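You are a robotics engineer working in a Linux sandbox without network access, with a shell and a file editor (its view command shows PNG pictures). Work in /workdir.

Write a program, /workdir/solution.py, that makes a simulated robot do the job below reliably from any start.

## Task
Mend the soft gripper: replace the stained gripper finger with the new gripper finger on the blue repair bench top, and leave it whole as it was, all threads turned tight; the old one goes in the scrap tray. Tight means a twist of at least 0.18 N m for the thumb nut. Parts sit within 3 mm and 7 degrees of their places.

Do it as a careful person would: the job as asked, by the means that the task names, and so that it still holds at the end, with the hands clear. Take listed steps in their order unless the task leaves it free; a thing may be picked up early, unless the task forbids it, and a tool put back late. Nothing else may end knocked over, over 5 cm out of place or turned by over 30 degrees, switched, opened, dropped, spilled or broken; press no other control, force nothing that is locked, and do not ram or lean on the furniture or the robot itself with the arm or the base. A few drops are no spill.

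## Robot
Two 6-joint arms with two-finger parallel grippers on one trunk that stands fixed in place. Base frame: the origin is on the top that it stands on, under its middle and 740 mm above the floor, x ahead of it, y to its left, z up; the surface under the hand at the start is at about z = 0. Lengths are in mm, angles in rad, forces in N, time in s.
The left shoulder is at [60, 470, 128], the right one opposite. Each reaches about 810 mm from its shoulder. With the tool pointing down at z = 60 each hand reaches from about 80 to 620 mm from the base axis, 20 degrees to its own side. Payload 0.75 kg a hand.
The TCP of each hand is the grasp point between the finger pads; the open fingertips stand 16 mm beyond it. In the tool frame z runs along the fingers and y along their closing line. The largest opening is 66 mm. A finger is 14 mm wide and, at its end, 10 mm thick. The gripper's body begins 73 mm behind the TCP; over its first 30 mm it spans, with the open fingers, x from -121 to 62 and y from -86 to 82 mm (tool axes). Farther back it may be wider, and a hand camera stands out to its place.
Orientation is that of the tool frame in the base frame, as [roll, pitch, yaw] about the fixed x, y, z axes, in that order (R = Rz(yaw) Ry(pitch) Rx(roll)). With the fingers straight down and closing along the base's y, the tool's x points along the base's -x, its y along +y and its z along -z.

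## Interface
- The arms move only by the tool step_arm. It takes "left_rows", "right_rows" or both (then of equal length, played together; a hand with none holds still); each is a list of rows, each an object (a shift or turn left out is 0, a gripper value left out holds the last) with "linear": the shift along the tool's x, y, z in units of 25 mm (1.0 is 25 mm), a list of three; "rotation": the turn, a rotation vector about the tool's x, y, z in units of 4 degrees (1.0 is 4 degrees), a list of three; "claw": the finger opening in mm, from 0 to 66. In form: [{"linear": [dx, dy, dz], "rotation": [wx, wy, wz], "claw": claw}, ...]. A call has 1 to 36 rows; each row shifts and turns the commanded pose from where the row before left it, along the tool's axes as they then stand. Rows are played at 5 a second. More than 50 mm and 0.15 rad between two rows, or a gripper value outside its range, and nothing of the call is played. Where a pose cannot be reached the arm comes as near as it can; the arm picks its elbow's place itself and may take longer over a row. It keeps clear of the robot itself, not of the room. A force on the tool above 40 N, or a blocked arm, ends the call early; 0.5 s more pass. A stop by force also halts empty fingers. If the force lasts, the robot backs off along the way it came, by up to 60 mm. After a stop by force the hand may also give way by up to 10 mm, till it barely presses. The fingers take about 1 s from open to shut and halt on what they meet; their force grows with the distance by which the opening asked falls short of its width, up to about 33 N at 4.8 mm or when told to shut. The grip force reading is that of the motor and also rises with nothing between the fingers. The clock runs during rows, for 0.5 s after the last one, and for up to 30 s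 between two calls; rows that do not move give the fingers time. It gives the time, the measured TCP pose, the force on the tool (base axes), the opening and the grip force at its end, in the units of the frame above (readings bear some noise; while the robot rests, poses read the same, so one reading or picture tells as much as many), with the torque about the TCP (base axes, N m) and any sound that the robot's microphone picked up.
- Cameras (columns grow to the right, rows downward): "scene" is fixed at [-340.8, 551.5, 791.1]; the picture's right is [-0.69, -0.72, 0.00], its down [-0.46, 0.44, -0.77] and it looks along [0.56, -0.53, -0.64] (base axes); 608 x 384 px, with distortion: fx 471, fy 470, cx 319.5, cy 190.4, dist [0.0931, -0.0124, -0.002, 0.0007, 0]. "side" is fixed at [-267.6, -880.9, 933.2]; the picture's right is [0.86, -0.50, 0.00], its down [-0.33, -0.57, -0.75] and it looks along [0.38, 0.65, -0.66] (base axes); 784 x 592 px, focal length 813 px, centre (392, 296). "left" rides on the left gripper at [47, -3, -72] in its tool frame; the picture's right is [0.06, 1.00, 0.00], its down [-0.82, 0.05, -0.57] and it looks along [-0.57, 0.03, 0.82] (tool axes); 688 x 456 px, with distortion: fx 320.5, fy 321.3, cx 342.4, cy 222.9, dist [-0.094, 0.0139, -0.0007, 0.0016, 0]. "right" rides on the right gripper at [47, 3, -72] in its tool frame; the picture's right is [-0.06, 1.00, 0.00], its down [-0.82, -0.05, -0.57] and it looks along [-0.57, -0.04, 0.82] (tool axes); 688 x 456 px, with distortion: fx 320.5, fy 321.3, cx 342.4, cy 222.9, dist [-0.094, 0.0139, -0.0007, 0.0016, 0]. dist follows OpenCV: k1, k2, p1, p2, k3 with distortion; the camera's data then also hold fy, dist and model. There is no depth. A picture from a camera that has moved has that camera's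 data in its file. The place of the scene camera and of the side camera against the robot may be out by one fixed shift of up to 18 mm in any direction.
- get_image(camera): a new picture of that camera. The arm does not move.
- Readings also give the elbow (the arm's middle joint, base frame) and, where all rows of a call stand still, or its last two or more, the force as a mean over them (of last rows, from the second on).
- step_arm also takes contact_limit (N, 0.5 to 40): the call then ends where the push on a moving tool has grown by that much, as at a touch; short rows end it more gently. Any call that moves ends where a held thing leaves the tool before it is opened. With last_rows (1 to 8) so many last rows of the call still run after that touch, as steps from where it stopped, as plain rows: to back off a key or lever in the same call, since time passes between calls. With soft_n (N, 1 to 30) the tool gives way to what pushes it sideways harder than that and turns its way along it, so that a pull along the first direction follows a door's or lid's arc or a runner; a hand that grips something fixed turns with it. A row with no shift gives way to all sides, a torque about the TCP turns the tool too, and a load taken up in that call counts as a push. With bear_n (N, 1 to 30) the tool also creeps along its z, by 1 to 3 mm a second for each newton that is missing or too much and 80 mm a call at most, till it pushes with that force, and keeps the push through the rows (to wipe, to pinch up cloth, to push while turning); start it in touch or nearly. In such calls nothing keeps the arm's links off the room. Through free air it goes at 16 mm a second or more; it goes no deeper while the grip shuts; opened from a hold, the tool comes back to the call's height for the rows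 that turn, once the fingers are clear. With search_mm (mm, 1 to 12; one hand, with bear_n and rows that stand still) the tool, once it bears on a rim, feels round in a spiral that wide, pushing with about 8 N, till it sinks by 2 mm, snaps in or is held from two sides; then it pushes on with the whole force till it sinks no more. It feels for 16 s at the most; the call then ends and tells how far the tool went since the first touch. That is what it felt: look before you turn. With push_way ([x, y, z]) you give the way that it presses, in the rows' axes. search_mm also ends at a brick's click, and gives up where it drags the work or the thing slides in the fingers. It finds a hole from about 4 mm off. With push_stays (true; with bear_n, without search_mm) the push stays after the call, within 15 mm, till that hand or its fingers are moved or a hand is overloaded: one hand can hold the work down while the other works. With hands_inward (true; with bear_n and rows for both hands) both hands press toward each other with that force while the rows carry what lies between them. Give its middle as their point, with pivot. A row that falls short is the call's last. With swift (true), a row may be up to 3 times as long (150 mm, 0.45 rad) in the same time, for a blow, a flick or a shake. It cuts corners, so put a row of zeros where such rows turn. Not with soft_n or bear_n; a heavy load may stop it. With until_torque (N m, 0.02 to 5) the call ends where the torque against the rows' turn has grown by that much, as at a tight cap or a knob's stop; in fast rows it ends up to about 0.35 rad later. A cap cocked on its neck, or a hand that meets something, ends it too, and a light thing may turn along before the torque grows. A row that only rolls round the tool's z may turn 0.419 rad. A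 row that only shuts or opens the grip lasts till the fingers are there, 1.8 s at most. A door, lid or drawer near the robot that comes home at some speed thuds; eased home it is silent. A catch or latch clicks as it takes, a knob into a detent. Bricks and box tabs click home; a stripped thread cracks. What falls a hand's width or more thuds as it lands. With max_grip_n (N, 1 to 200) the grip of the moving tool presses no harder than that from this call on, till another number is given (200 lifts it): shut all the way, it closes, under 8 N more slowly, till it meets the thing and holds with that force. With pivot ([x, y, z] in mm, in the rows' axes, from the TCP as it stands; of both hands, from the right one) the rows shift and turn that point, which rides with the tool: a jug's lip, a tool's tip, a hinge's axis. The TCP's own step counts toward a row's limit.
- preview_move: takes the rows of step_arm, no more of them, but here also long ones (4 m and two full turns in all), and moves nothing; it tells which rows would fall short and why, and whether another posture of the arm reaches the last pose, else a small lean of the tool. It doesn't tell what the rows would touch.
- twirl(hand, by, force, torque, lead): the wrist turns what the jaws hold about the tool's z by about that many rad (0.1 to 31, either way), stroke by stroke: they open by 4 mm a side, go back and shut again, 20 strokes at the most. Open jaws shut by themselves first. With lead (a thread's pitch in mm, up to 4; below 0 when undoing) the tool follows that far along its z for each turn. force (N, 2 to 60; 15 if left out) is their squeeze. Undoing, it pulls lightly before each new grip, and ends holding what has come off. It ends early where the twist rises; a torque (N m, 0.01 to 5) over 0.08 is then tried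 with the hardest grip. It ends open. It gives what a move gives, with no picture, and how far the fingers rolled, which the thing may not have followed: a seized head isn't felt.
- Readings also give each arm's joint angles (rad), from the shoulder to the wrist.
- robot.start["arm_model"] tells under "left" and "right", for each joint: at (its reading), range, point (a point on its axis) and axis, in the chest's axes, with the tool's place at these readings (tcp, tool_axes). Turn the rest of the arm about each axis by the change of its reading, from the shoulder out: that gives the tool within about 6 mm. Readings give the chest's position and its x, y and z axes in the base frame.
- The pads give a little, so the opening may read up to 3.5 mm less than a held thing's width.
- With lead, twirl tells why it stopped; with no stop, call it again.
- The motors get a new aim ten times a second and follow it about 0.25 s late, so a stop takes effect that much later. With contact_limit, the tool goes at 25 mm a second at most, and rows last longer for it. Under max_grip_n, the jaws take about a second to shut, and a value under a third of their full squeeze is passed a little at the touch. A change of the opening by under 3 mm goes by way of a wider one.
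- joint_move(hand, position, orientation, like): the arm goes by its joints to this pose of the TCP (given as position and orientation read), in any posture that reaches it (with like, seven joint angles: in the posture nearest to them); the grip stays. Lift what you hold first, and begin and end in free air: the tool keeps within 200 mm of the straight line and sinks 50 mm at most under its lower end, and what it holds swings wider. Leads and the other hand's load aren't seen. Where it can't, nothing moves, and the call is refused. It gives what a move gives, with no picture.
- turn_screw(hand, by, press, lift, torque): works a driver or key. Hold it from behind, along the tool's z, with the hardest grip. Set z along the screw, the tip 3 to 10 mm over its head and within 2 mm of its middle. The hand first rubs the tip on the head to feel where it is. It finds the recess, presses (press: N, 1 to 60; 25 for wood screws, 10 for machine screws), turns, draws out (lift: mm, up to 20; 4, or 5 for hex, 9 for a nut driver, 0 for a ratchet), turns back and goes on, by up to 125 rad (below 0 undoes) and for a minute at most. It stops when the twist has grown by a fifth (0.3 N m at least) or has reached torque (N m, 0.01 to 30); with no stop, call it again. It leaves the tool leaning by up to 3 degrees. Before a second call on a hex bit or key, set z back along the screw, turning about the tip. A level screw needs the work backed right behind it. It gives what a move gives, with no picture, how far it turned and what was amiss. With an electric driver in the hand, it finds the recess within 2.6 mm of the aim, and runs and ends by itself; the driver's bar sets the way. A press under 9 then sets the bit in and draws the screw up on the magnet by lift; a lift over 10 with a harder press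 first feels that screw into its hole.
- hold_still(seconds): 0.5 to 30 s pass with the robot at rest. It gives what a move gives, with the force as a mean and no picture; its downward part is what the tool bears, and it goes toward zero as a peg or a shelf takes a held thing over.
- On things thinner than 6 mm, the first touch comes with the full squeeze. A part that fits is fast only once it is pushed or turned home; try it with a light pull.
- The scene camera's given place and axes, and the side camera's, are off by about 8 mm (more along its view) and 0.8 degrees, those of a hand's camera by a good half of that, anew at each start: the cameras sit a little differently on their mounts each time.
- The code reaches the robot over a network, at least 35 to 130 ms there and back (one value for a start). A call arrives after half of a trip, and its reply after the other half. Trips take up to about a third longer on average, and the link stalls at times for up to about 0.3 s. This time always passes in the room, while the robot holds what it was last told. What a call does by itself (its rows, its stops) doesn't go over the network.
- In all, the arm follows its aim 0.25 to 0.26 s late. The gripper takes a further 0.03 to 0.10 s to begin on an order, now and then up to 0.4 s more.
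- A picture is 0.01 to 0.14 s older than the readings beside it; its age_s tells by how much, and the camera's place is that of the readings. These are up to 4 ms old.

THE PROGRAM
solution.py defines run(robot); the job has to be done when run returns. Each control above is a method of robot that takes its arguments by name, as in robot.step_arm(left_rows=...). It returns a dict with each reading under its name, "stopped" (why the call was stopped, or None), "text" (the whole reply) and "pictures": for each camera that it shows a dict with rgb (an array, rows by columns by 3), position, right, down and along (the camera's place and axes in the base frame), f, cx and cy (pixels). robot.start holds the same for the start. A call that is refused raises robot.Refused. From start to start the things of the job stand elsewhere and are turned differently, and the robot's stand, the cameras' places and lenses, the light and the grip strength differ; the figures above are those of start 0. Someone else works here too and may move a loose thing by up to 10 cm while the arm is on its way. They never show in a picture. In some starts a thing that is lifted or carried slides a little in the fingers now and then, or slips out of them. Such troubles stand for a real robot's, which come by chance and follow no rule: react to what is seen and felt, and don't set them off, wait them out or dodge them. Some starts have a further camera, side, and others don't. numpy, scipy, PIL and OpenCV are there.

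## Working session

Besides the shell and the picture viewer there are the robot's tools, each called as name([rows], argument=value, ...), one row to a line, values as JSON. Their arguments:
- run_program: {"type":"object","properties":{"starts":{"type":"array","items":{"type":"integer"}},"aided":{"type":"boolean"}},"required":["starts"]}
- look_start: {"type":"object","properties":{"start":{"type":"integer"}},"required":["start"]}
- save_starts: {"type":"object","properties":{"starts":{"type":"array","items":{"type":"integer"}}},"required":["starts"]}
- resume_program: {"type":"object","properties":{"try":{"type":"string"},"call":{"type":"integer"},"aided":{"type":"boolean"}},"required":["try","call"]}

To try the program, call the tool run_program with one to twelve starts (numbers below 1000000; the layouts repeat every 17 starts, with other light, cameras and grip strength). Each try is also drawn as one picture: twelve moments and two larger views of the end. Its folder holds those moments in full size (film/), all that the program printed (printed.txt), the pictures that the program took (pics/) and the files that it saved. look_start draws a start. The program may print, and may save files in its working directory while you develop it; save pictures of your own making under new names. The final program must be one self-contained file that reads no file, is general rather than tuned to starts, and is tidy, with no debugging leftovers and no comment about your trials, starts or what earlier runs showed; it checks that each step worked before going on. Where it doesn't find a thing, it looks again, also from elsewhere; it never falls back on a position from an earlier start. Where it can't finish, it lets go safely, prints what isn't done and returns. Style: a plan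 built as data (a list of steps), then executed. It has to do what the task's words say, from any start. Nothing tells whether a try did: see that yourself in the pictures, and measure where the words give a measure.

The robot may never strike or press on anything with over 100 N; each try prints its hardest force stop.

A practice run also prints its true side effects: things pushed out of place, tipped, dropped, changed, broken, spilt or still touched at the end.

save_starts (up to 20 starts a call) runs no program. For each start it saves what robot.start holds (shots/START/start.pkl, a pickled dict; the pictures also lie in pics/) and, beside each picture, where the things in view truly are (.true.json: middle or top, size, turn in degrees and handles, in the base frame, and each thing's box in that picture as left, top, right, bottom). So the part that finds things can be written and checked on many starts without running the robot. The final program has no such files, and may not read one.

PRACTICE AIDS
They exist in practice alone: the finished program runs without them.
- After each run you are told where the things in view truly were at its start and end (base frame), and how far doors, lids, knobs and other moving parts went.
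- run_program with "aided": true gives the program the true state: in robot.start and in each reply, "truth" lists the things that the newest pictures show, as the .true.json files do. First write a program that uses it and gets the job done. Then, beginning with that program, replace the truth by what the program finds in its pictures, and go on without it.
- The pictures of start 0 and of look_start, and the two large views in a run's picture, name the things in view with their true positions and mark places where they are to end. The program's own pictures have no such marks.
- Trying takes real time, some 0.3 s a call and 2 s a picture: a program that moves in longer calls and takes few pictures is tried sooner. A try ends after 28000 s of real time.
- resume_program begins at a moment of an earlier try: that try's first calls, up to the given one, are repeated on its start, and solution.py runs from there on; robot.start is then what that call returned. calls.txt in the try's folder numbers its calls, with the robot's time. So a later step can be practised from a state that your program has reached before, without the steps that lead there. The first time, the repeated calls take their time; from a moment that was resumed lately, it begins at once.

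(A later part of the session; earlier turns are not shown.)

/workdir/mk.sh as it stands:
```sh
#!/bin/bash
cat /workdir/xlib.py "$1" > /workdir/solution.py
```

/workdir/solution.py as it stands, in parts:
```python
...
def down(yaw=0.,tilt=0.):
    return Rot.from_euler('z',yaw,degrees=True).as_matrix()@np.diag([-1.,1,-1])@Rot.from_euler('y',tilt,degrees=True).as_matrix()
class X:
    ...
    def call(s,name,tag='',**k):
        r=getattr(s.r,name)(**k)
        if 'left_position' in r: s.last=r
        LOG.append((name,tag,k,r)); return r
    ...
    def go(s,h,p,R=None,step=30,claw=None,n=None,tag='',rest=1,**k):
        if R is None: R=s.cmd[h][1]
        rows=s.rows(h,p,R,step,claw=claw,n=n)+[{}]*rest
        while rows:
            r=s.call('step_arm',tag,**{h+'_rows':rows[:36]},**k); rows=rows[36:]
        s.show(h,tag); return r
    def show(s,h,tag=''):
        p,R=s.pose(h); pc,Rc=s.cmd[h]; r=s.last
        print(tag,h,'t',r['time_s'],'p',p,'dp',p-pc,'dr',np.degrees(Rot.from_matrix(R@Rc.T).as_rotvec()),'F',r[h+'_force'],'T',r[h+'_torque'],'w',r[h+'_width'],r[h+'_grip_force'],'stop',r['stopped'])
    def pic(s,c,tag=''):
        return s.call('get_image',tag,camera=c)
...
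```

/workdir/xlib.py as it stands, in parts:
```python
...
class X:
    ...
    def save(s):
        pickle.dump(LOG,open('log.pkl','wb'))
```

run_program(starts=[0], aided=true)

```text
start 0: the program ran to its end; ended at 41 s after 33 calls; force stops 0; side effects: none; picture: runs/002_start0/film.png
truly, at the start (base frame, mm): gripper finger middle [139.0, 37.0, 40.0], turned 90.0 degrees; gripper finger middle [216.0, 254.0, 10.0], turned 141.0 degrees; clamp collar middle [182.0, 38.0, 57.0], turned -90.0 degrees; clamp collar middle [182.0, -38.0, 57.0], turned -90.0 degrees; thumb nut middle [182.0, 38.0, 72.0], turned -90.0 degrees; thumb nut middle [182.0, -38.0, 72.0], turned -90.0 degrees; stained gripper finger middle [138.0, -37.0, 40.0], turned -90.0 degrees; grip scrap top [120.0, -280.0, 4.0], turned -90.0 degrees; scrap tray middle [120.0, -280.0, 15.0], turned -90.0 degrees; leaflet middle [486.0, 320.0, 133.0], turned -84.0 degrees
truly, at the end (base frame, mm): gripper finger middle [139.0, 37.0, 40.0], turned 90.0 degrees; gripper finger middle [216.0, 254.0, 10.0], turned 141.0 degrees; clamp collar middle [182.0, 38.0, 57.0], turned -90.0 degrees; clamp collar middle [182.0, -38.0, 57.0], turned -90.0 degrees; thumb nut middle [182.0, 38.0, 72.0], turned -90.0 degrees; thumb nut middle [182.0, -38.0, 72.0], turned -90.0 degrees; stained gripper finger middle [138.0, -37.0, 40.0], turned -90.0 degrees; grip scrap top [120.0, -280.0, 4.0], turned -90.0 degrees; scrap tray middle [120.0, -280.0, 15.0], turned -90.0 degrees; leaflet middle [486.0, 320.0, 133.0], turned -84.0 degrees
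 None
[1.299, 0.339, 0.0, 1.426, -0.009, 1.379, 1.3]
45 right t 11.0 p [182.8 -38.3 129.4] dp [ 0.8 -0.3 -0.6] dr [-0.35 -0.51 -0.16] F [-0.8, -0.7, -0.1] T [0.02, -0.01, 0.0] w 66.2 0.0 stop None
[1.299, 0.339, 0.0, 1.44, -0.01, 1.367, 0.518]
90 right t 13.5 p [183.  -38.4 129. ] dp [ 1.  -0.4 -1. ] dr [-0.4  -0.61 -0.07] F [0.3, -0.5, 1.4] T [-0.03, -0.01, 0.01] w 66.2 0.1 stop None
[1.299, 0.34, 0.0, 1.44, -0.014, 1.367, -0.269]
135 right t 15.9 p [183.1 -38.3 128.6] dp [ 1.1 -0.3 -1.4] dr [-0.34 -0.47 -0.21] F [-0.5, 0.2, 0.2] T [-0.05, 0.05, -0.02] w 66.2 0.1 stop None
[1.297, 0.34, 0.0, 1.44, -0.01, 1.365, -1.052]
180 right t 18.3 p [183.8 -38.9 128.6] dp [ 1.8 -0.9 -1.4] dr [-0.61 -0.69 -0.4 ] F [-0.7, -1.2, 0.5] T [0.08, 0.01, 0.0] w 66.2 0.1 stop None
[1.299, 0.34, 0.0, 1.44, -0.016, 1.367, -1.834]
180 right t 19.7 p [183.2 -41.4 173.9] dp [  1.2  -3.4 -16.1] dr [-1.98 -0.29 -0.  ] F [-0.2, 0.1, -2.7] T [0.09, -0.07, 0.0] w 66.2 0.1 stop None
[1.297, 0.328, 0.0, 1.306, -0.014, 1.539, -1.843]
90 right t 23.5 p [183.2 -39.1 181.1] dp [ 1.2 -1.1 -8.9] dr [-1.37 -0.21  0.11] F [-1.6, -1.3, -1.5] T [0.1, -0.03, -0.04] w 66.2 0.0 stop None
[1.299, 0.328, 0.0, 1.283, -0.01, 1.555, -0.276]
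90 right t 25.1 p [141.1 -37.6 124.2] dp [ 1.1  0.4 -5.8] dr [-1.2  -0.38  0.11] F [1.4, 3.6, 0.2] T [-0.09, -0.03, 0.01] w 66.2 0.1 stop None
[1.391, 0.325, 0.0, 1.48, -0.01, 1.358, -0.18]
90 right t 26.7 p [ 183.4 -100.8  124. ] dp [ 1.4 -0.8 -6. ] dr [-1.38 -0.21 -0.07] F [0.8, 4.3, 0.4] T [-0.12, 0.02, 0.02] w 66.2 0.0 stop None
[1.253, 0.164, 0.0, 1.712, -0.01, 1.288, -0.312]
 right t 30.5 p [ 251.5 -247.8  198.2] dp [ 1.5  2.2 -1.8] dr [-0.38 -0.4   0.32] F [2.3, 2.9, 0.6] T [0.12, -0.05, -0.01] w 66.2 0.0 stop None
0 left t 32.0 p [216.8 254.3 199.5] dp [ 0.8  0.3 -0.5] dr [-0.09  0.06  0.09] F [1.3, -2.2, 0.8] T [0.1, 0.04, 0.01] w 66.0 0.0 stop None
[0.939, -0.298, 0.0, 1.981, 0.003, 1.461, 0.941]
0 left t 33.6 p [217.  254.  122.4] dp [1.  0.  2.4] dr [-0.89 -0.4   0.2 ] F [-0.3, 0.0, 1.8] T [0.14, 0.0, -0.01] w 66.0 0.0 stop None
[0.939, -0.244, 0.0, 2.197, 0.003, 1.173, 0.941]
50 left t 36.2 p [216.7 252.5  74.8] dp [ 0.7 -1.5  4.8] dr [-1.05 -0.44 -0.57] F [-0.3, -0.6, 1.8] T [0.11, 0.07, -0.05] w 66.0 0.0 stop None
[0.942, -0.164, 0.0, 2.293, 0.007, 0.993, 1.801]
-60 left t 40.4 p [214.7 255.7 115.8] dp [-1.3  1.7 -4.2] dr [ 0.09  0.42 -0.02] F [0.1, -1.2, -2.4] T [-0.09, -0.07, -0.03] w 66.0 0.0 stop None
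[0.941, -0.229, 0.0, 2.206, 0.005, 1.171, -0.108]
```

```bash
cd /workdir; ls runs/002_start0 runs/002_start0/pics; cut -c1-220 runs/002_start0/printed.txt | head -60; head -5 runs/002_start0/calls.txt | cut -c1-300
```

```text
runs/002_start0:
calls.txt
film
film.png
log.pkl
pics
printed.txt
solution.py

runs/002_start0/pics:
000_left.json
000_left.png
000_right.json
000_right.png
000_scene.json
000_scene.png
000_side.json
000_side.png
002_left.json
002_left.png
005_right.json
005_right.png
007_right.json
007_right.png
009_right.json
009_right.png
012_right.json
012_right.png
014_right.json
014_right.png
016_right.json
016_right.png
019_right.json
019_right.png
021_right.json
021_right.png
024_right.json
024_right.png
026_right.json
026_right.png
028_right.json
028_right.png
032_left.json
032_left.png
034_left.json
034_left.png
037_left.json
037_left.png
039_left.json
039_left.png
away left t 2.3 p [229.6 200.1 248.5] dp [-0.4  0.1 -1.5] dr [0.09 0.17 0.09] F [1.4, -3.7, 1.4] T [0.13, 0.01, 0.0] w 66.0 0.0 stop None
time_s: 2.3
left_position: [229.6, 200.1, 248.5]
left_orientation: [3.14, -0.003, -3.14]
left_force: [1.4, -3.7, 1.4]
left_torque: [0.13, 0.01, 0.0]
left_width: 66.0
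left_grip_force: 0.0
left_joint angles: [1.007, -0.131, 0.0, 1.651, 0.003, 1.625, 1.009]
left_elbow: [70.9, 454.8, 432.5]
right_position: [377.4, -339.3, 263.9]
right_orientation: [-3.137, -0.012, -3.14]
right_force: [1.1, 1.1, 1.4]
right_torque: [-0.01, 0.09, 0.04]
right_width: 66.2
right_grip_force: 0.0
right_joint angles: [0.391, -0.04, 0.0, 1.499, 0.0, 1.696, 0.389]
right_elbow: [103.6, -453.3, 432.5]
left joints allow a turn about the tool's z of: [4.014, -1.92]
chest position: [-0.1, 0.1, 127.9]
chest axes: [[1.0, 0.0, 0.0], [0.0, 1.0, 0.0], [0.0, 0.0, 1.0]]
['stopped', 'text', 'time_s', 'left_position', 'left_orientation', 'left_force', 'left_torque', 'left_width', 'left_grip_force', 'left_joint angles', 'left_elbow', 'right_position', 'right_orientation', 'right_force', 'r
taken ['stopped', 'text', 'taken', 'truth', 'pictures']
0 right t 5.8 p [181.1 -39.5 228.2] dp [-0.9 -1.5 -1.8] dr [-0.89 -0.29  0.02] F [-1.8, -4.7, -2.3] T [0.11, 0.03, 0.0] w 66.2 0.2 stop None
[1.3, 0.323, 0.0, 1.133, -0.009, 1.698, 1.299]
0 right t 7.2 p [181.8 -37.1 181.2] dp [-0.2  0.9  1.2] dr [-0.49 -0.52  0.03] F [-0.1, 1.7, 1.8] T [-0.07, 0.03, 0.01] w 66.2 0.0 stop None
[1.3, 0.321, 0.0, 1.292, -0.009, 1.534, 1.3]
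0 right t 8.6 p [182.8 -37.4 133.6] dp [0.8 0.6 3.6] dr [-0.32 -0.52 -0.09] F [0.6, 1.1, 1.4] T [-0.11, 0.04, -0.02] w 66.2 0.1 stop None
[1.299, 0.339, 0.0, 1.426, -0.009, 1.379, 1.3]
45 right t 11.0 p [182.8 -38.3 129.4] dp [ 0.8 -0.3 -0.6] dr [-0.35 -0.51 -0.16] F [-0.8, -0.7, -0.1] T [0.02, -0.01, 0.0] w 66.2 0.0 stop None
[1.299, 0.339, 0.0, 1.44, -0.01, 1.367, 0.518]
90 right t 13.5 p [183.  -38.4 129. ] dp [ 1.  -0.4 -1. ] dr [-0.4  -0.61 -0.07] F [0.3, -0.5, 1.4] T [-0.03, -0.01, 0.01] w 66.2 0.1 stop None
[1.299, 0.34, 0.0, 1.44, -0.014, 1.367, -0.269]
135 right t 15.9 p [183.1 -38.3 128.6] dp [ 1.1 -0.3 -1.4] dr [-0.34 -0.47 -0.21] F [-0.5, 0.2, 0.2] T [-0.05, 0.05, -0.02] w 66.2 0.1 stop None
[1.297, 0.34, 0.0, 1.44, -0.01, 1.365, -1.052]
180 right t 18.3 p [183.8 -38.9 128.6] dp [ 1.8 -0.9 -1.4] dr [-0.61 -0.69 -0.4 ] F [-0.7, -1.2, 0.5] T [0.08, 0.01, 0.0] w 66.2 0.1 stop None
[1.299, 0.34, 0.0, 1.44, -0.016, 1.367, -1.834]
180 right t 19.7 p [183.2 -41.4 173.9] dp [  1.2  -3.4 -16.1] dr [-1.98 -0.29 -0.  ] F [-0.2, 0.1, -2.7] T [0.09, -0.07, 0.0] w 66.2 0.1 stop None
[1.297, 0.328, 0.0, 1.306, -0.014, 1.539, -1.843]
90 right t 23.5 p [183.2 -39.1 181.1] dp [ 1.2 -1.1 -8.9] dr [-1.37 -0.21  0.11] F [-1.6, -1.3, -1.5] T [0.1, -0.03, -0.04] w 66.2 0.0 stop None
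[1.299, 0.328, 0.0, 1.283, -0.01, 1.555, -0.276]
90 right t 25.1 p [141.1 -37.6 124.2] dp [ 1.1  0.4 -5.8] dr [-1.2  -0.38  0.11] F [1.4, 3.6, 0.2] T [-0.09, -0.03, 0.01] w 66.2 0.1 stop None
[1.391, 0.325, 0.0, 1.48, -0.01, 1.358, -0.18]
90 right t 26.7 p [ 183.4 -100.8  124. ] dp [ 1.4 -0.8 -6. ] dr [-1.38 -0.21 -0.07] F [0.8, 4.3, 0.4] T [-0.12, 0.02, 0.02] w 66.2 0.0 stop None
[1.253, 0.164, 0.0, 1.712, -0.01, 1.288, -0.312]
 right t 30.5 p [ 251.5 -247.8  198.2] dp [ 1.5  2.2 -1.8] dr [-0.38 -0.4   0.32] F [2.3, 2.9, 0.6] T [0.12, -0.05, -0.01] w 66.2 0.0 stop None
0 left t 32.0 p [216.8 254.3 199.5] dp [ 0.8  0.3 -0.5] dr [-0.09  0.06  0.09] F [1.3, -2.2, 0.8] T [0.1, 0.04, 0.01] w 66.0 0.0 stop None
[0.939, -0.298, 0.0, 1.981, 0.003, 1.461, 0.941]
0 left t 33.6 p [217.  254.  122.4] dp [1.  0.  2.4] dr [-0.89 -0.4   0.2 ] F [-0.3, 0.0, 1.8] T [0.14, 0.0, -0.01] w 66.0 0.0 stop None
[0.939, -0.244, 0.0, 2.197, 0.003, 1.173, 0.941]
50 left t 36.2 p [216.7 252.5  74.8] dp [ 0.7 -1.5  4.8] dr [-1.05 -0.44 -0.57] F [-0.3, -0.6, 1.8] T [0.11, 0.07, -0.05] w 66.0 0.0 stop None
[0.942, -0.164, 0.0, 2.293, 0.007, 0.993, 1.801]
-60 left t 40.4 p [214.7 255.7 115.8] dp [-1.3  1.7 -4.2] dr [ 0.09  0.42 -0.02] F [0.1, -1.2, -2.4] T [-0.09, -0.07, -0.03] w 66.0 0.0 stop None
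[0.941, -0.229, 0.0, 2.206, 0.005, 1.171, -0.108]
1 2.3 s step_arm
2 2.4 s get_image
3 5.8 s step_arm
4 6.0 s get_image
5 7.2 s step_arm
```

```bash
cd /workdir; cat > mont.py <<'E'
import sys
from PIL import Image, ImageDraw
out,cols=sys.argv[1],int(sys.argv[2]); fs=sys.argv[3:]
ims=[Image.open(f).convert('RGB') for f in fs]
w=max(i.width for i in ims);h=max(i.height for i in ims)
W=Image.new('RGB',(w*cols,h*((len(ims)+cols-1)//cols)))
for k,(i,f) in enumerate(zip(ims,fs)):
    ImageDraw.Draw(i).text((3,3),f.split('/')[-1],fill=(255,255,0)); W.paste(i,(w*(k%cols),h*(k//cols)))
W.save(out)
E
P=runs/002_start0/pics; python3 mont.py v/a.png 2 $P/005_right.png $P/009_right.png $P/014_right.png $P/019_right.png $P/024_right.png $P/037_left.png
```

```text
(no output)
```

View /workdir/v/a.png

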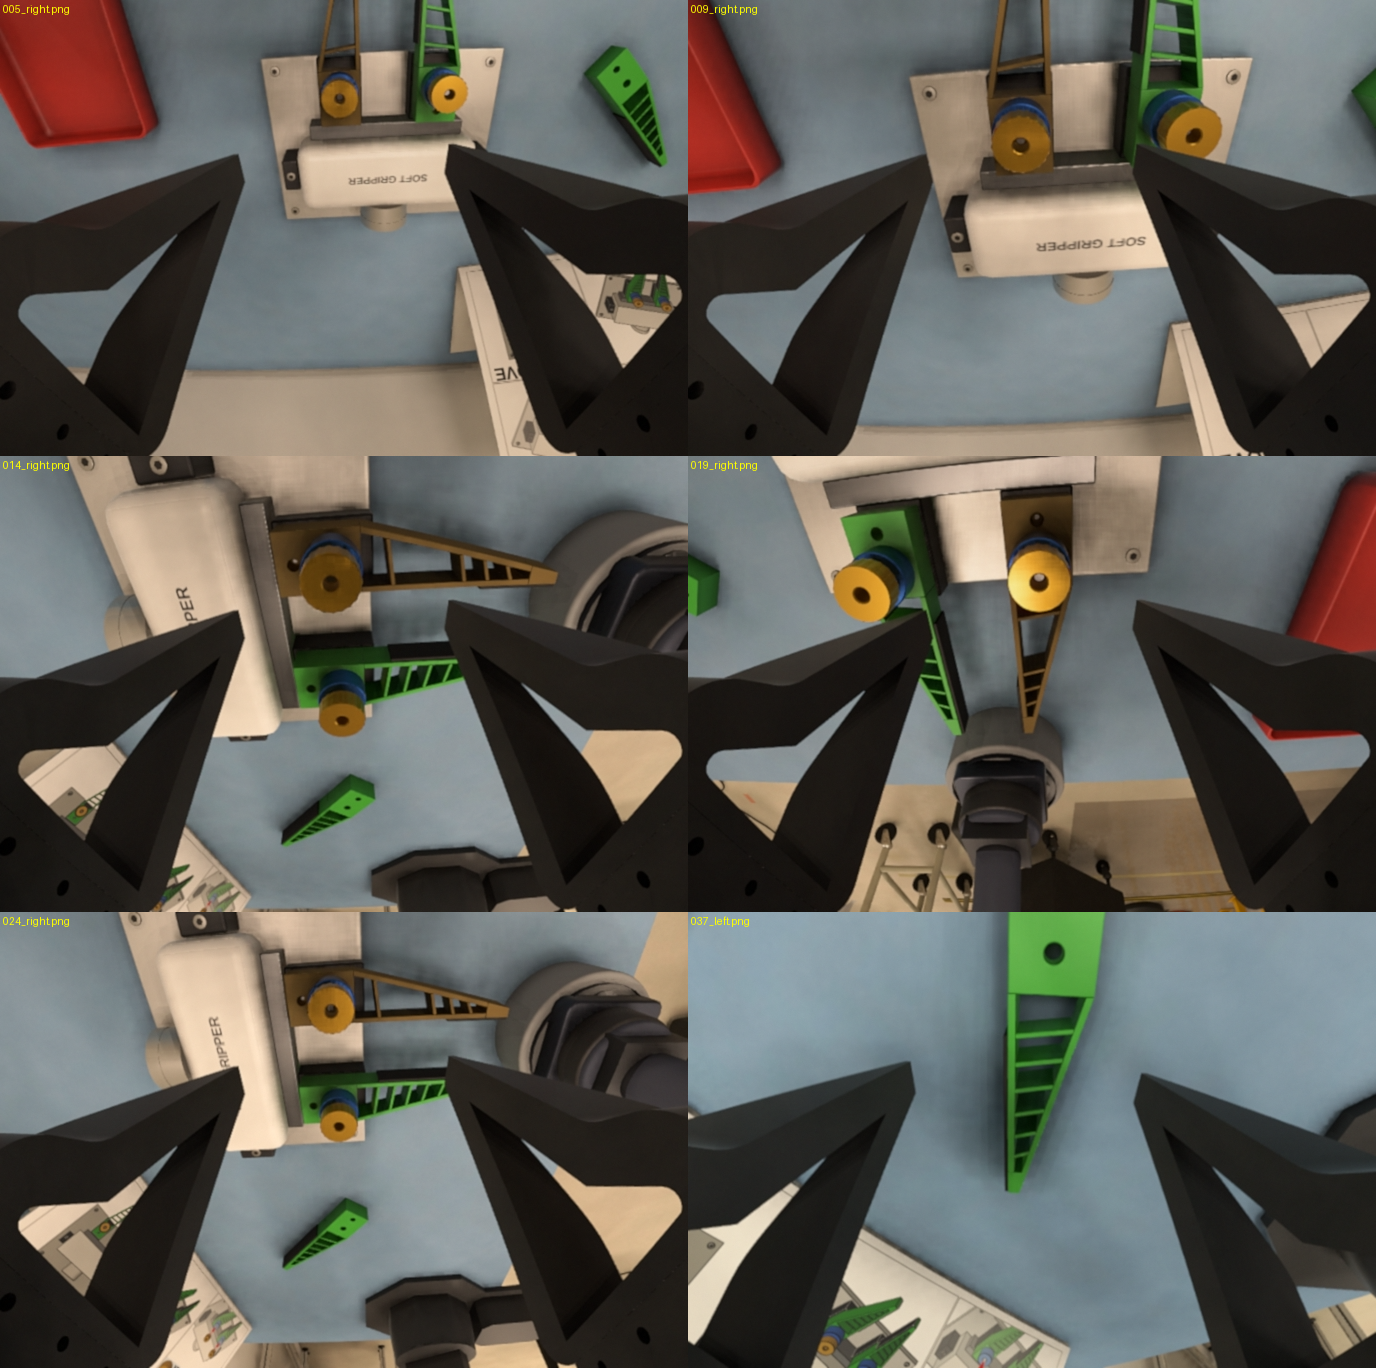

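```bash
cd /workdir; cat > vl.py <<'E'
import numpy as np, cv2, pickle, json
from scipy.spatial.transform import Rotation as Rot
from scipy.optimize import least_squares
np.set_printoptions(precision=2, suppress=True, linewidth=200)
def rpy(o): return Rot.from_euler('xyz',o).as_matrix()
class Cam:
    def __init__(s,p):
        s.rgb=p.get('rgb'); s.p=np.array(p['position'],float)
        R=np.array([p['right'],p['down'],p['along']],float).T
        u,_,v=np.linalg.svd(R); s.R=u@v
        s.K=np.array([[p['f'],0,p['cx']],[0,p.get('fy',p['f']),p['cy']],[0,0,1.]]); s.d=np.array(p.get('dist',np.zeros(5)),float)
    def proj(s,P,R=None,p=None):
        R=s.R if R is None else R; p=s.p if p is None else p
        q=(np.atleast_2d(P)-p)@R; x=q[:,0]/q[:,2]; y=q[:,1]/q[:,2]; r=x*x+y*y; k1,k2,p1,p2,k3=s.d
        g=1+r*(k1+r*(k2+r*k3))
        return np.c_[s.K[0,0]*(x*g+2*p1*x*y+p2*(r+2*x*x))+s.K[0,2], s.K[1,1]*(y*g+p1*(r+2*y*y)+2*p2*x*y)+s.K[1,2]]
    def ray(s,uv):
        n=cv2.undistortPointsIter(np.array(uv,float).reshape(-1,1,2),s.K,s.d,None,None,(3,30,1e-9)).reshape(-1,2)
        return np.c_[n,np.ones(len(n))]@s.R.T
    def hit(s,uv,z):
        d=s.ray(uv); return s.p+d*((z-s.p[2])/d[:,2])[:,None]
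def load(run):
    import glob
    d=glob.glob(f'/workdir/runs/{run}*')[0]
    L=pickle.load(open(d+'/log.pkl','rb')); out=[]; last=None
    for n,tag,k,r in L:
        if 'left_position' in r: last=r
        if n=='get_image':
            c=Cam(r['pictures'][k['camera']]); c.name=k['camera']; c.read=last; c.tag=tag; c.truth=r.get('truth'); c.age=r['pictures'][k['camera']]['age_s']; out.append(c)
    return L,out
def zoom(img,box,k,name,grid=10):
    x0,y0,x1,y1=box
    im=cv2.resize(img[y0:y1,x0:x1],None,fx=k,fy=k,interpolation=cv2.INTER_CUBIC)
    if name: cv2.imwrite(name,im[...,::-1])
    return im
def ortho(c,z,x0,x1,y0,y1,res):
    X,Y=np.meshgrid(np.arange(x0,x1,res),np.arange(y1,y0,-res))
    uv=c.proj(np.c_[X.ravel(),Y.ravel(),np.full(X.size,z)]).astype(np.float32).reshape(*X.shape,2)
    return cv2.remap(c.rgb,uv[...,0],uv[...,1],cv2.INTER_CUBIC)
E
cat > t1.py <<'E'
from vl import *
L,C=load('002')
print(len(C), L[3][3]['truth'])
for c in C:
    h=c.name; R=rpy(c.read[h+'_orientation']); p=np.array(c.read[h+'_position'])
    print(h,R.T@(c.p-p), np.degrees(Rot.from_matrix(R.T@c.R).as_rotvec()))
zoom(C[3].rgb,(200,0,600,310),3.5,'v/a.png')
E
python3 t1.py
```

```text
16 [{'name': 'gripper finger', 'centre': [139.0, 37.0, 40.0], 'size': [34.0, 143.0, 20.0], 'yaw': 90.0, 'tilt': 180, 'foot_top_z': [30.0, 50.0]}, {'name': 'gripper finger', 'centre': [216.0, 254.0, 10.0], 'size': [34.0, 143.0, 20.0], 'yaw': 141.0, 'tilt': 0, 'foot_top_z': [0.0, 20.0]}, {'name': 'clamp collar', 'centre': [182.0, 38.0, 57.0], 'size': [28.0, 28.0, 14.0], 'yaw': -90.0, 'tilt': 0, 'foot_top_z': [50.0, 64.0]}, {'name': 'clamp collar', 'centre': [182.0, -38.0, 57.0], 'size': [28.0, 28.0, 14.0], 'yaw': -90.0, 'tilt': 0, 'foot_top_z': [50.0, 64.0]}, {'name': 'thumb nut', 'centre': [182.0, 38.0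, 72.0], 'size': [26.0, 26.0, 16.0], 'yaw': -90.0, 'tilt': 0, 'foot_top_z': [64.0, 80.0]}, {'name': 'thumb nut', 'centre': [182.0, -38.0, 72.0], 'size': [26.0, 26.0, 16.0], 'yaw': -90.0, 'tilt': 0, 'foot_top_z': [64.0, 80.0]}, {'name': 'stained gripper finger', 'centre': [138.0, -37.0, 40.0], 'size': [34.0, 143.0, 20.0], 'yaw': -90.0, 'tilt': 0, 'foot_top_z': [30.0, 50.0]}, {'name': 'grip scrap', 'top': [120.0, -280.0, 4.0], 'size': [124.0, 184.0], 'yaw': -90.0}, {'name': 'leaflet', 'centre': [486.0, 320.0, 133.0], 'size': [420.0, 193.0, 265.0], 'yaw': -84.0, 'tilt': 0, 'foot_top_z': [0.0, 265.0]}, {'name': 'scrap tray', 'centre': [120.0, -280.0, 15.0], 'size': [130.0, 190.0, 30.0], 'yaw': -90.0, 'tilt': 0, 'foot_top_z': [0.0, 30.0]}]
left [ 47.92  -2.61 -72.66] [-28.05 -26.42  83.67]
right [ 47.04   3.3  -71.6 ] [-26.89 -28.53  90.27]
right [ 47.05   3.31 -71.66] [-26.79 -28.45  90.24]
right [ 47.07   2.83 -70.74] [-26.84 -28.46  90.18]
right [ 47.1    2.65 -71.43] [-26.87 -28.48  90.21]
right [ 47.3    2.29 -71.3 ] [-26.88 -28.52  90.24]
right [ 47.33   2.33 -71.53] [-26.88 -28.54  90.22]
right [ 47.87   2.53 -71.41] [-26.84 -28.63  90.16]
right [ 47.96   2.28 -71.73] [-26.92 -28.62  90.19]
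right [ 47.03   2.72 -71.8 ] [-26.83 -28.5   90.22]
right [ 47.41   2.41 -71.44] [-26.92 -28.48  90.22]
right [ 47.24   2.59 -71.9 ] [-26.93 -28.47  90.3 ]
left [ 48.38  -2.54 -72.45] [-28.   -26.34  83.58]
left [ 48.1   -2.75 -72.3 ] [-28.1  -26.41  83.63]
left [ 47.97  -2.3  -72.54] [-28.13 -26.36  83.66]
left [ 47.88  -3.13 -72.45] [-28.05 -26.42  83.6 ]
```

View /workdir/v/a.png

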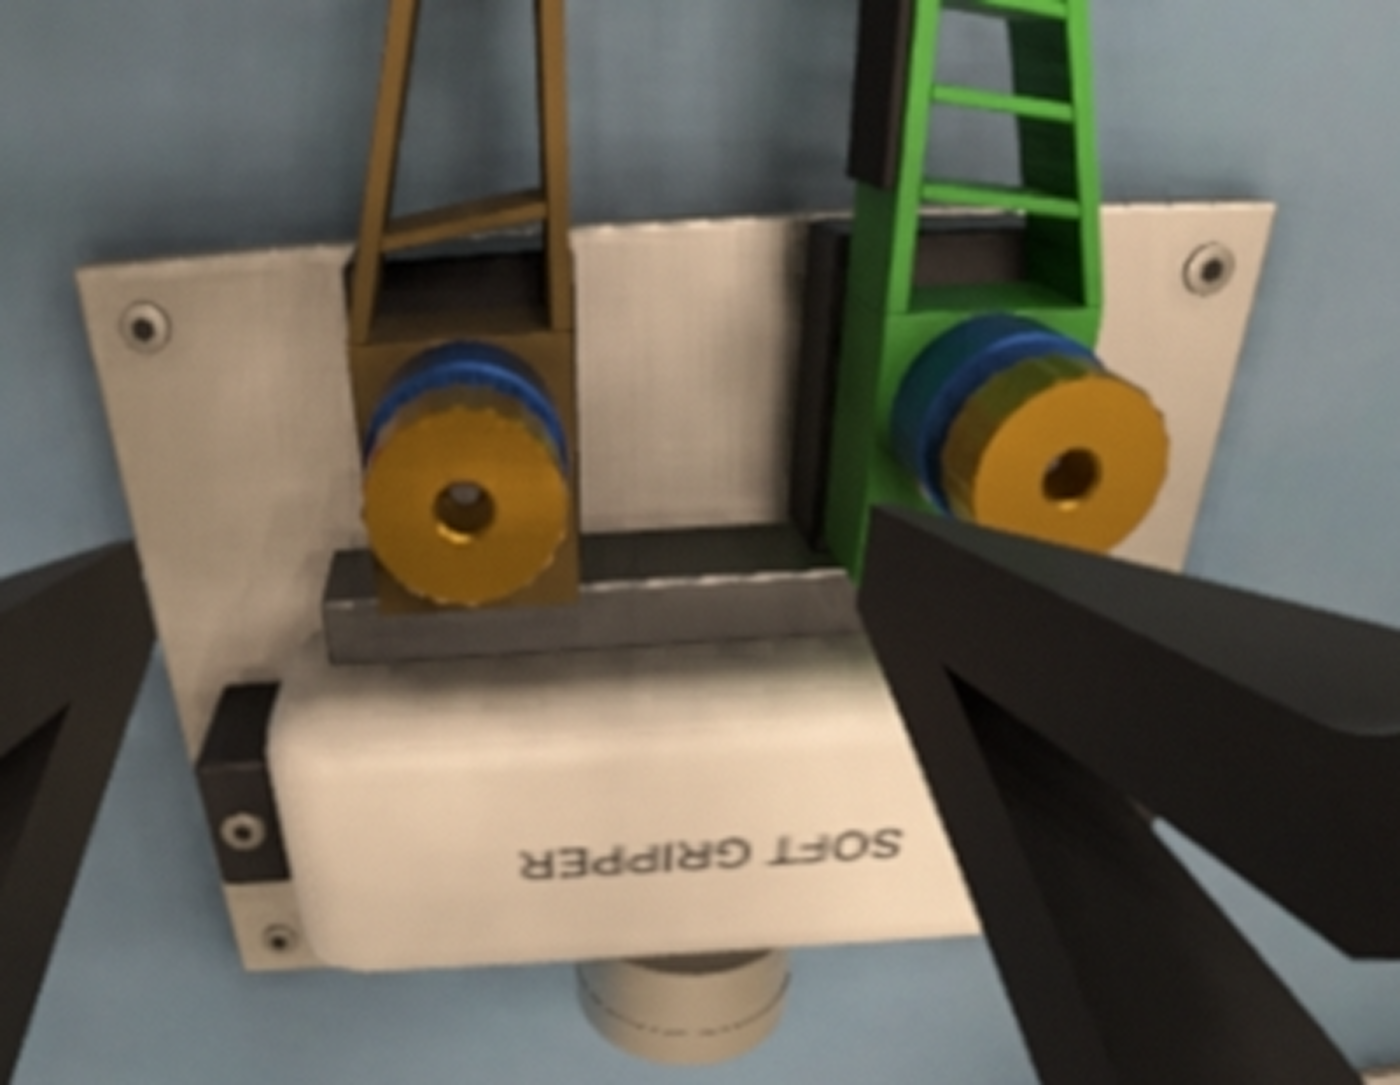

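```bash
cd /workdir; cat > t2.py <<'E'
from vl import *
L,C=load('002')
# rough picks; A: plate corner near-right(-y), B near-left, Cc far-right ; s: screws ; n: nut tops
obs={1:dict(A=(261,59),B=(503,48),Cc=(287,218),sA=(275,71),sB=(490,62),sC=(295,211),bR=(291,176),nR=(339,98),nL=(449,94),h1=(627,83),h2=(615,69)),
3:dict(A=(222,76.5),B=(564,57.5),Cc=(270,277),sA=(241,93),sB=(545,77),sC=(279.5,268.5),bR=(268.7,237),nR=(332.5,145.3),nL=(506,136.3)),
5:dict(sC=(86,7),bR=(158,9),nR=(331,127),nL=(342,264),pR=(293,109),pL=(311,232),bL=(247,281),h1=(346,349),h2=(356,342)),
7:dict(sA=(445,99),A=(460,116),nR=(351,126),nL=(174,139),pR=(349,63),pL=(189,77)),
9:dict(sC=(135,7),bR=(199,10),nR=(331,99),nL=(338,213),pR=(303,88),pL=(313,194),h1=(342,315),h2=(352,307))}
names=sorted({n for o in obs.values() for n in o}); ks=list(obs)
z0=dict(A=4,B=4,Cc=4,sA=6,sB=6,sC=6,bR=30,bL=30,nR=80,nL=80,pR=50,pL=50,h1=20,h2=20)
P0={}
for n in names:
    P0[n]=np.mean([C[k].hit(obs[k][n],z0[n])[0] for k in ks if n in obs[k]],0)
def unpack(v):
    return {k:(Rot.from_rotvec(v[6*i:6*i+3]).as_matrix()@C[k].R,C[k].p+v[6*i+3:6*i+6]) for i,k in enumerate(ks)},{n:v[6*len(ks)+3*j:][:3] for j,n in enumerate(names)}
def res(v):
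    cs,P=unpack(v); r=[]
    for k in ks:
        for n,uv in obs[k].items(): r+=list(C[k].proj(P[n],*cs[k])[0]-uv)
    r+=list(10*(P['nR']-[182,-38,80]))+list(10*(P['nL']-[182,38,80]))
    r+=[10*(P['A'][2]-P['Cc'][2]),10*(P['A'][2]-P['B'][2]),10*(P['sA'][2]-P['sC'][2]),3*(P['pR'][2]-50),3*(P['pL'][2]-50),3*(P['h1'][2]-20),3*(P['h2'][2]-20)]
    return np.array(r)
v=np.r_[np.zeros(6*len(ks)),np.concatenate([P0[n] for n in names])]
s=least_squares(res,v); cs,P=unpack(s.x); print(np.sqrt(np.mean(s.fun**2)))
for n in names: print(n,P[n])
for i,k in enumerate(ks): print(k,np.degrees(s.x[6*i:6*i+3]),s.x[6*i+3:6*i+6])
pickle.dump(cs,open('cs.pkl','wb'))
E
python3 t2.py
```

```text
0.3171434363897328
A [ 162.5  -100.49    9.51]
B [161.08 105.37   9.51]
Cc [ 324.54 -100.42    9.51]
bL [-1463.36 -3582.06  3434.21]
bR [258.66 -84.55  39.95]
h1 [188.24 226.78  19.95]
h2 [176.63 210.67  20.03]
nL [182.    38.    80.01]
nR [182.   -38.    79.99]
pL [201.57  39.41  49.99]
pR [201.2  -37.22  50.01]
sA [172.84 -90.79   9.35]
sB [172.42  96.05   9.35]
sC [315.49 -90.55   9.35]
1 [2.77 0.3  1.09] [-5.98 -5.53  5.17]
3 [2.89 0.08 0.66] [-4.62 -2.93  5.59]
5 [2.81 0.22 0.42] [-5.59  0.02  4.01]
7 [ 3.64  0.24 -0.41] [-8.32 -3.45  4.82]
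9 [2.96 0.06 0.74] [-6.87 -1.63  3.38]
```

```bash
cd /workdir; cat > e2.py <<'E'
def look(x,h,target,dist,yaw,elev):
    # put the camera's axis through target
    R=down(yaw,-(90-elev-35)*1.0)
    al=R@np.array([-.57,0,.82]); cam=np.array(target)-al*dist
    p=cam-R@np.array([47,0,-72.])
    return p,R
def run(robot):
    x=X(robot)
    try:
        x.go('left',[230,250,250],down(0),tag='away')
        x.go('right',[182,-38,180],down(0),tag='s')
        for i in range(6):
            x.call('hold_still',seconds=0.5); x.show('right','hold')
        for i in range(3):
            x.call('hold_still',seconds=3); x.show('right','hold3')
        for ax in range(3):
          for d in [2,2,2,2,-2,-2,-2,-2,-2,-2,2,2]:
            p=x.cmd['right'][0].copy(); p[ax]+=d
            x.go('right',p,rest=2,tag='step%d %d'%(ax,d))
        for h,views in (('right',[(260,0,70),(200,0,80),(200,30,55),(220,60,55),(240,90,55),(200,90,40),(200,120,55),(230,150,60),(220,180,65),(260,180,55),(200,-30,70),(220,-60,70)]),
                        ('left',[(260,0,70),(200,0,80),(200,-30,55),(220,-60,55),(240,-90,55),(200,-90,40),(200,-120,55),(230,-150,60),(220,-180,65),(260,-180,55),(200,30,70),(220,60,70)])):
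            for dist,yaw,el in views:
                p,R=look(x,h,[215,0,30],dist+20,yaw,el)
                if abs(yaw-getattr(x,'yaw',0))>150: x.go(h,[200,0,200],down(np.sign(x.yaw)*90))
                x.yaw=yaw
                x.go(h,p,R,tag='v',rest=6); x.pic(h)
            x.go(h,[230,250 if h=='left' else -250,250],down(0),tag='away'); x.yaw=0
    finally: x.save()
E
./mk.sh e2.py; python3 -c "
exec(open('solution.py').read())
for v in [(280,0,70),(220,0,80),(220,90,40),(240,180,65)]:
    p,R=look(None,'r',[215,0,30],*v); print(p,R@np.array([-.57,0,.82]),R[:,2])
"
```

```text
[147.03   0.   211.37] [ 0.34  0.   -0.94] [-0.26  0.   -0.97]
[189.76   0.   161.38] [ 0.17  0.   -0.98] [-0.42  0.   -0.91]
[ 215.   -103.78  114.41] [ 0.    0.76 -0.64] [ 0.    0.26 -0.97]
[281.76  -0.   168.5 ] [-0.42  0.   -0.91] [ 0.17 -0.   -0.98]
```

run_program(starts=[0])

```text
start 0: the program ran to its end; ended at 158 s after 99 calls; force stops 0; side effects: none; picture: runs/003_start0/film.png
truly, at the start (base frame, mm): gripper finger middle [139.0, 37.0, 40.0], turned 90.0 degrees; gripper finger middle [216.0, 254.0, 10.0], turned 141.0 degrees; clamp collar middle [182.0, 38.0, 57.0], turned -90.0 degrees; clamp collar middle [182.0, -38.0, 57.0], turned -90.0 degrees; thumb nut middle [182.0, 38.0, 72.0], turned -90.0 degrees; thumb nut middle [182.0, -38.0, 72.0], turned -90.0 degrees; stained gripper finger middle [138.0, -37.0, 40.0], turned -90.0 degrees; grip scrap top [120.0, -280.0, 4.0], turned -90.0 degrees; scrap tray middle [120.0, -280.0, 15.0], turned -90.0 degrees; leaflet middle [486.0, 320.0, 133.0], turned -84.0 degrees
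truly, at the end (base frame, mm): gripper finger middle [139.0, 37.0, 40.0], turned 90.0 degrees; gripper finger middle [216.0, 254.0, 10.0], turned 141.0 degrees; clamp collar middle [182.0, 38.0, 57.0], turned -90.0 degrees; clamp collar middle [182.0, -38.0, 57.0], turned -90.0 degrees; thumb nut middle [182.0, 38.0, 72.0], turned -90.0 degrees; thumb nut middle [182.0, -38.0, 72.0], turned -90.0 degrees; stained gripper finger middle [138.0, -37.0, 40.0], turned -90.0 degrees; grip scrap top [120.0, -280.0, 4.0], turned -90.0 degrees; scrap tray middle [120.0, -280.0, 15.0], turned -90.0 degrees; leaflet middle [486.0, 320.0, 133.0], turned -84.0 degrees
 [-0.09, 0.04, 0.0] w 66.2 0.0 stop None
v right t 106.5 p [176.8  24.6 142.7] dp [  3.09   0.76 -12.3 ] dr [-1.74 -0.5   0.32] F [2.1, 7.5, 1.5] T [-0.11, -0.01, 0.05] w 66.2 0.1 stop None
v right t 109.5 p [189.1  44.9 161.8] dp [  1.32  -2.25 -11.99] dr [-2.06 -0.18 -0.09] F [-0.5, -0.5, -1.3] T [-0.07, 0.06, 0.05] w 66.2 0.1 stop None
away right t 112.7 p [ 231.  -247.1  248.7] dp [ 1.   2.9 -1.3] dr [-0.21 -0.23 -0.09] F [2.4, 2.7, 1.3] T [0.09, -0.02, 0.02] w 66.2 0.0 stop None
v left t 116.3 p [146.8   2.1 212.6] dp [-0.23  2.1   1.23] dr [-0.48 -0.39 -0.19] F [-1.7, 5.0, -2.2] T [-0.14, -0.08, 0.03] w 66.0 0.1 stop None
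v left t 118.9 p [189.9   1.1 167.6] dp [0.14 1.1  6.22] dr [-0.66 -0.59 -0.02] F [0.4, -1.0, 1.6] T [0.11, 0.0, -0.07] w 66.0 0.0 stop None
v left t 122.2 p [145.8  39.6 133.2] dp [-1.3  0.4 -5.2] dr [ 0.67 -0.06 -0.  ] F [0.5, -4.6, 0.0] T [0.14, 0.03, 0.0] w 66.0 0.1 stop None
v left t 125.2 p [169.2  77.4 149.3] dp [-0.9  -0.37 -5.5 ] dr [ 0.41 -0.13 -0.08] F [0.9, -4.7, 0.0] T [0.06, -0.03, 0.0] w 66.0 0.0 stop None
v left t 128.2 p [214.3 101.8 165. ] dp [-0.7  0.6 -6.2] dr [0.52 0.21 0.07] F [1.0, -1.7, -1.2] T [0.01, -0.05, 0.02] w 66.0 0.1 stop None
v left t 130.8 p [213.7 102.4 110.7] dp [-1.3  -1.38 -3.71] dr [ 0.68  0.31 -0.3 ] F [1.0, -2.7, -0.5] T [0.12, 0.05, -0.02] w 66.0 0.1 stop None
v left t 133.8 p [254.1  69.4 140.5] dp [-0.1  1.5  2.1] dr [-0.61 -0.15  0.39] F [-2.3, 4.0, -0.3] T [-0.13, -0.03, 0.01] w 66.0 0.0 stop None
v left t 136.7 p [286.8  42.  173.9] dp [-0.55  0.23  3.08] dr [-0.41 -0.15 -0.13] F [-0.9, 3.6, -0.7] T [-0.1, -0.02, 0.01] w 66.0 0.0 stop None
v left t 139.8 p [280.9   1.6 172.3] dp [-0.86  1.6   3.8 ] dr [-0.2   0.03  0.25] F [-2.1, 3.9, -1.1] T [-0.05, 0.06, 0.03] w 66.0 0.1 stop None
v left t 142.1 p [328.3   0.1 193.7] dp [0.7 0.1 6.1] dr [-0.78 -0.29  0.28] F [-1.3, 1.7, 0.1] T [-0.09, -0.1, 0.04] w 66.0 0.2 stop None
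 left t 145.9 p [200.   -1.5 191.9] dp [ 0.  -1.5 -8.1] dr [ 1.2   0.2  -0.39] F [1.8, -6.5, 1.3] T [0.12, 0.06, -0.01] w 66.0 0.0 stop None
v left t 151.4 p [174.3 -23.7 146.5] dp [ 0.59  0.14 -8.5 ] dr [ 1.22  0.06 -0.29] F [2.7, -5.6, 1.1] T [0.11, 0.0, -0.02] w 66.0 0.0 stop None
v left t 154.4 p [187.7 -44.6 165.7] dp [-0.08  2.55 -8.09] dr [ 1.17  0.45 -0.17] F [0.5, -1.5, -0.7] T [0.11, 0.07, -0.02] w 66.0 0.1 stop None
away left t 157.6 p [229.3 247.8 250.1] dp [-0.7 -2.2  0.1] dr [-0.61  0.11  0.21] F [1.7, -2.6, 0.7] T [-0.13, -0.05, -0.01] w 66.0 0.0 stop None
```

```bash
cd /workdir; sed -n 2,47p runs/003_start0/printed.txt | sed 's/right t//; s/ T \[.*//' | cut -c1-140;  python3 mont.py v/a.png 3 $(ls runs/003_start0/pics/*_right.png | sed -n '4p;6p;7p;8p;9p;11p')
```

```text
s  6.1 p [183.1 -40.7 178.6] dp [ 1.1 -2.7 -1.4] dr [-0.72 -0.52 -0.09] F [-1.3, -4.3, -1.5]
hold  7.4 p [183.  -40.3 178.8] dp [ 1.  -2.3 -1.2] dr [-0.72 -0.57 -0.09] F [-1.1, -4.6, -1.7]
hold  8.5 p [183.  -40.2 178.9] dp [ 1.  -2.2 -1.1] dr [-0.72 -0.57 -0.09] F [-0.9, -4.3, -1.4]
hold  9.7 p [182.8 -40.1 178.9] dp [ 0.8 -2.1 -1.1] dr [-0.72 -0.57 -0.09] F [-1.1, -3.3, -1.2]
hold  10.8 p [182.8 -39.9 179. ] dp [ 0.8 -1.9 -1. ] dr [-0.72 -0.57 -0.09] F [-0.4, -4.2, -1.1]
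hold  11.9 p [182.9 -39.8 179.1] dp [ 0.9 -1.8 -0.9] dr [-0.61 -0.57 -0.09] F [-0.8, -3.0, -1.3]
hold  13.2 p [182.9 -39.7 179.1] dp [ 0.9 -1.7 -0.9] dr [-0.61 -0.57 -0.09] F [-1.0, -2.5, -0.8]
hold3  16.8 p [182.9 -39.2 179.2] dp [ 0.9 -1.2 -0.8] dr [-0.61 -0.57 -0.03] F [-0.6, -2.8, -0.9]
hold3  20.5 p [182.9 -39.  179.2] dp [ 0.9 -1.  -0.8] dr [-0.61 -0.57 -0.03] F [-0.3, -1.4, -0.9]
hold3  24.1 p [182.9 -38.9 179.2] dp [ 0.9 -0.9 -0.8] dr [-0.61 -0.69 -0.04] F [-0.2, -2.3, -0.5]
step0 2  25.3 p [182.9 -38.7 178.8] dp [-1.1 -0.7 -1.2] dr [-0.72 -0.63 -0.04] F [-1.3, -3.8, -1.3]
step0 2  26.6 p [185.3 -39.5 178.6] dp [-0.7 -1.5 -1.4] dr [-0.72 -0.63 -0.1 ] F [-1.1, -3.7, -0.1]
step0 2  27.8 p [186.6 -39.2 178.3] dp [-1.4 -1.2 -1.7] dr [-0.84 -0.57 -0.1 ] F [-1.8, -4.8, -0.8]
step0 2  29.1 p [189.  -39.9 177.9] dp [-1.  -1.9 -2.1] dr [-0.84 -0.57 -0.21] F [-0.4, -3.6, -1.3]
step0 -2  30.3 p [189.1 -39.8 177.9] dp [ 1.1 -1.8 -2.1] dr [-0.84 -0.57 -0.21] F [-0.5, -2.3, 0.6]
step0 -2  31.8 p [187.8 -39.2 178. ] dp [ 1.8 -1.2 -2. ] dr [-0.84 -0.57 -0.1 ] F [0.8, -0.4, 0.5]
step0 -2  33.0 p [185.3 -38.5 177.5] dp [ 1.3 -0.5 -2.5] dr [-0.72 -0.69 -0.1 ] F [0.8, 1.3, 0.6]
step0 -2  34.3 p [183.6 -37.9 177.4] dp [ 1.6  0.1 -2.6] dr [-0.72 -0.69 -0.1 ] F [0.3, 2.4, 2.0]
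step0 -2  35.5 p [182.1 -37.7 177.2] dp [ 2.1  0.3 -2.8] dr [-0.72 -0.69 -0.1 ] F [1.5, 1.2, 0.7]
step0 -2  36.7 p [180.5 -37.7 176.7] dp [ 2.5  0.3 -3.3] dr [-0.78 -0.63 -0.1 ] F [0.5, 3.2, 0.8]
step0 2  38.0 p [180.5 -37.7 176.5] dp [ 0.5  0.3 -3.5] dr [-0.78 -0.63 -0.1 ] F [-0.2, 2.3, 0.7]
step0 2  39.2 p [182.5 -38.  176.6] dp [ 0.5  0.  -3.4] dr [-0.78 -0.63 -0.1 ] F [-1.1, -0.8, -1.1]
step1 2  40.5 p [182.5 -37.8 176.6] dp [ 0.5 -1.8 -3.4] dr [-0.78 -0.63 -0.1 ] F [-1.5, -4.3, -1.2]
step1 2  41.7 p [182.8 -36.5 177. ] dp [ 0.8 -2.5 -3. ] dr [-0.78 -0.63 -0.1 ] F [-1.2, -3.6, -0.5]
step1 2  43.0 p [183.5 -34.3 177. ] dp [ 1.5 -2.3 -3. ] dr [-0.72 -0.69 -0.1 ] F [-0.8, -4.5, -2.0]
step1 2  44.2 p [183.8 -32.5 177.1] dp [ 1.8 -2.5 -2.9] dr [-0.78 -0.69 -0.1 ] F [-1.4, -4.3, -1.2]
step1 -2  45.5 p [183.8 -32.4 177.1] dp [ 1.8 -0.4 -2.9] dr [-0.72 -0.69 -0.1 ] F [-0.9, -1.1, -0.5]
step1 -2  46.7 p [183.8 -32.5 177. ] dp [ 1.8  1.5 -3. ] dr [-0.78 -0.69 -0.1 ] F [-0.1, 1.0, 0.5]
step1 -2  48.0 p [183.2 -34.5 174.4] dp [ 1.2  1.5 -5.6] dr [-1.24 -0.51 -0.1 ] F [2.0, 4.7, 0.7]
step1 -2  49.2 p [182.8 -36.2 171.3] dp [ 0.8  1.8 -8.7] dr [-1.58 -0.4  -0.1 ] F [1.7, 6.3, 0.8]
step1 -2  50.5 p [182.1 -38.3 170.9] dp [ 0.1  1.7 -9.1] dr [-1.58 -0.4  -0.1 ] F [1.9, 6.8, 1.3]
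step1 -2  51.7 p [182.5 -40.2 170.3] dp [ 0.5  1.8 -9.7] dr [-1.58 -0.4  -0.1 ] F [1.7, 5.9, 0.6]
step1 2  52.9 p [182.5 -40.2 170.6] dp [ 0.5 -0.2 -9.4] dr [-1.58 -0.4  -0.1 ] F [0.1, -1.0, -1.7]
step1 2  54.2 p [182.5 -39.1 172.7] dp [ 0.5 -1.1 -7.3] dr [-1.41 -0.51 -0.1 ] F [-1.2, -3.1, -2.1]
step2 2  55.4 p [182.7 -39.3 174.7] dp [ 0.7 -1.3 -7.3] dr [-1.41 -0.51 -0.1 ] F [-1.5, -2.5, -2.2]
step2 2  56.6 p [182.6 -39.3 176.4] dp [ 0.6 -1.3 -7.6] dr [-1.52 -0.51 -0.1 ] F [-0.7, -2.8, -1.9]
step2 2  57.9 p [182.5 -39.5 177.4] dp [ 0.5 -1.5 -8.6] dr [-1.52 -0.51 -0.1 ] F [-0.8, -2.1, -3.2]
step2 2  59.2 p [182.7 -39.4 179.4] dp [ 0.7 -1.4 -8.6] dr [-1.52 -0.51 -0.1 ] F [-1.1, -2.5, -2.5]
step2 -2  60.4 p [182.8 -39.2 179.7] dp [ 0.8 -1.2 -6.3] dr [-1.52 -0.51 -0.1 ] F [-0.4, 0.0, 0.1]
step2 -2  61.6 p [182.9 -38.2 179.9] dp [ 0.9 -0.2 -4.1] dr [-1.18 -0.57 -0.1 ] F [-0.1, 2.9, 1.0]
step2 -2  62.9 p [183.1 -37.3 179.1] dp [ 1.1  0.7 -2.9] dr [-0.89 -0.63 -0.1 ] F [0.7, 3.4, 1.8]
step2 -2  64.1 p [183.2 -37.4 177. ] dp [ 1.2  0.6 -3. ] dr [-0.89 -0.63 -0.1 ] F [0.6, 3.3, 1.3]
step2 -2  65.4 p [183.4 -36.8 176.7] dp [ 1.4  1.2 -1.3] dr [-0.66 -0.69 -0.1 ] F [0.1, 1.9, 2.0]
step2 -2  66.6 p [183.4 -37.2 174.4] dp [ 1.4  0.8 -1.6] dr [-0.66 -0.69 -0.1 ] F [1.0, 3.1, 1.9]
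step2 2  67.8 p [183.3 -37.3 174.2] dp [ 1.3  0.7 -3.8] dr [-0.78 -0.69 -0.1 ] F [1.0, 1.4, 0.3]
step2 2  69.1 p [182.9 -37.9 174.3] dp [ 0.9  0.1 -5.7] dr [-1.01 -0.57 -0.1 ] F [0.2, -0.4, -1.2]
```

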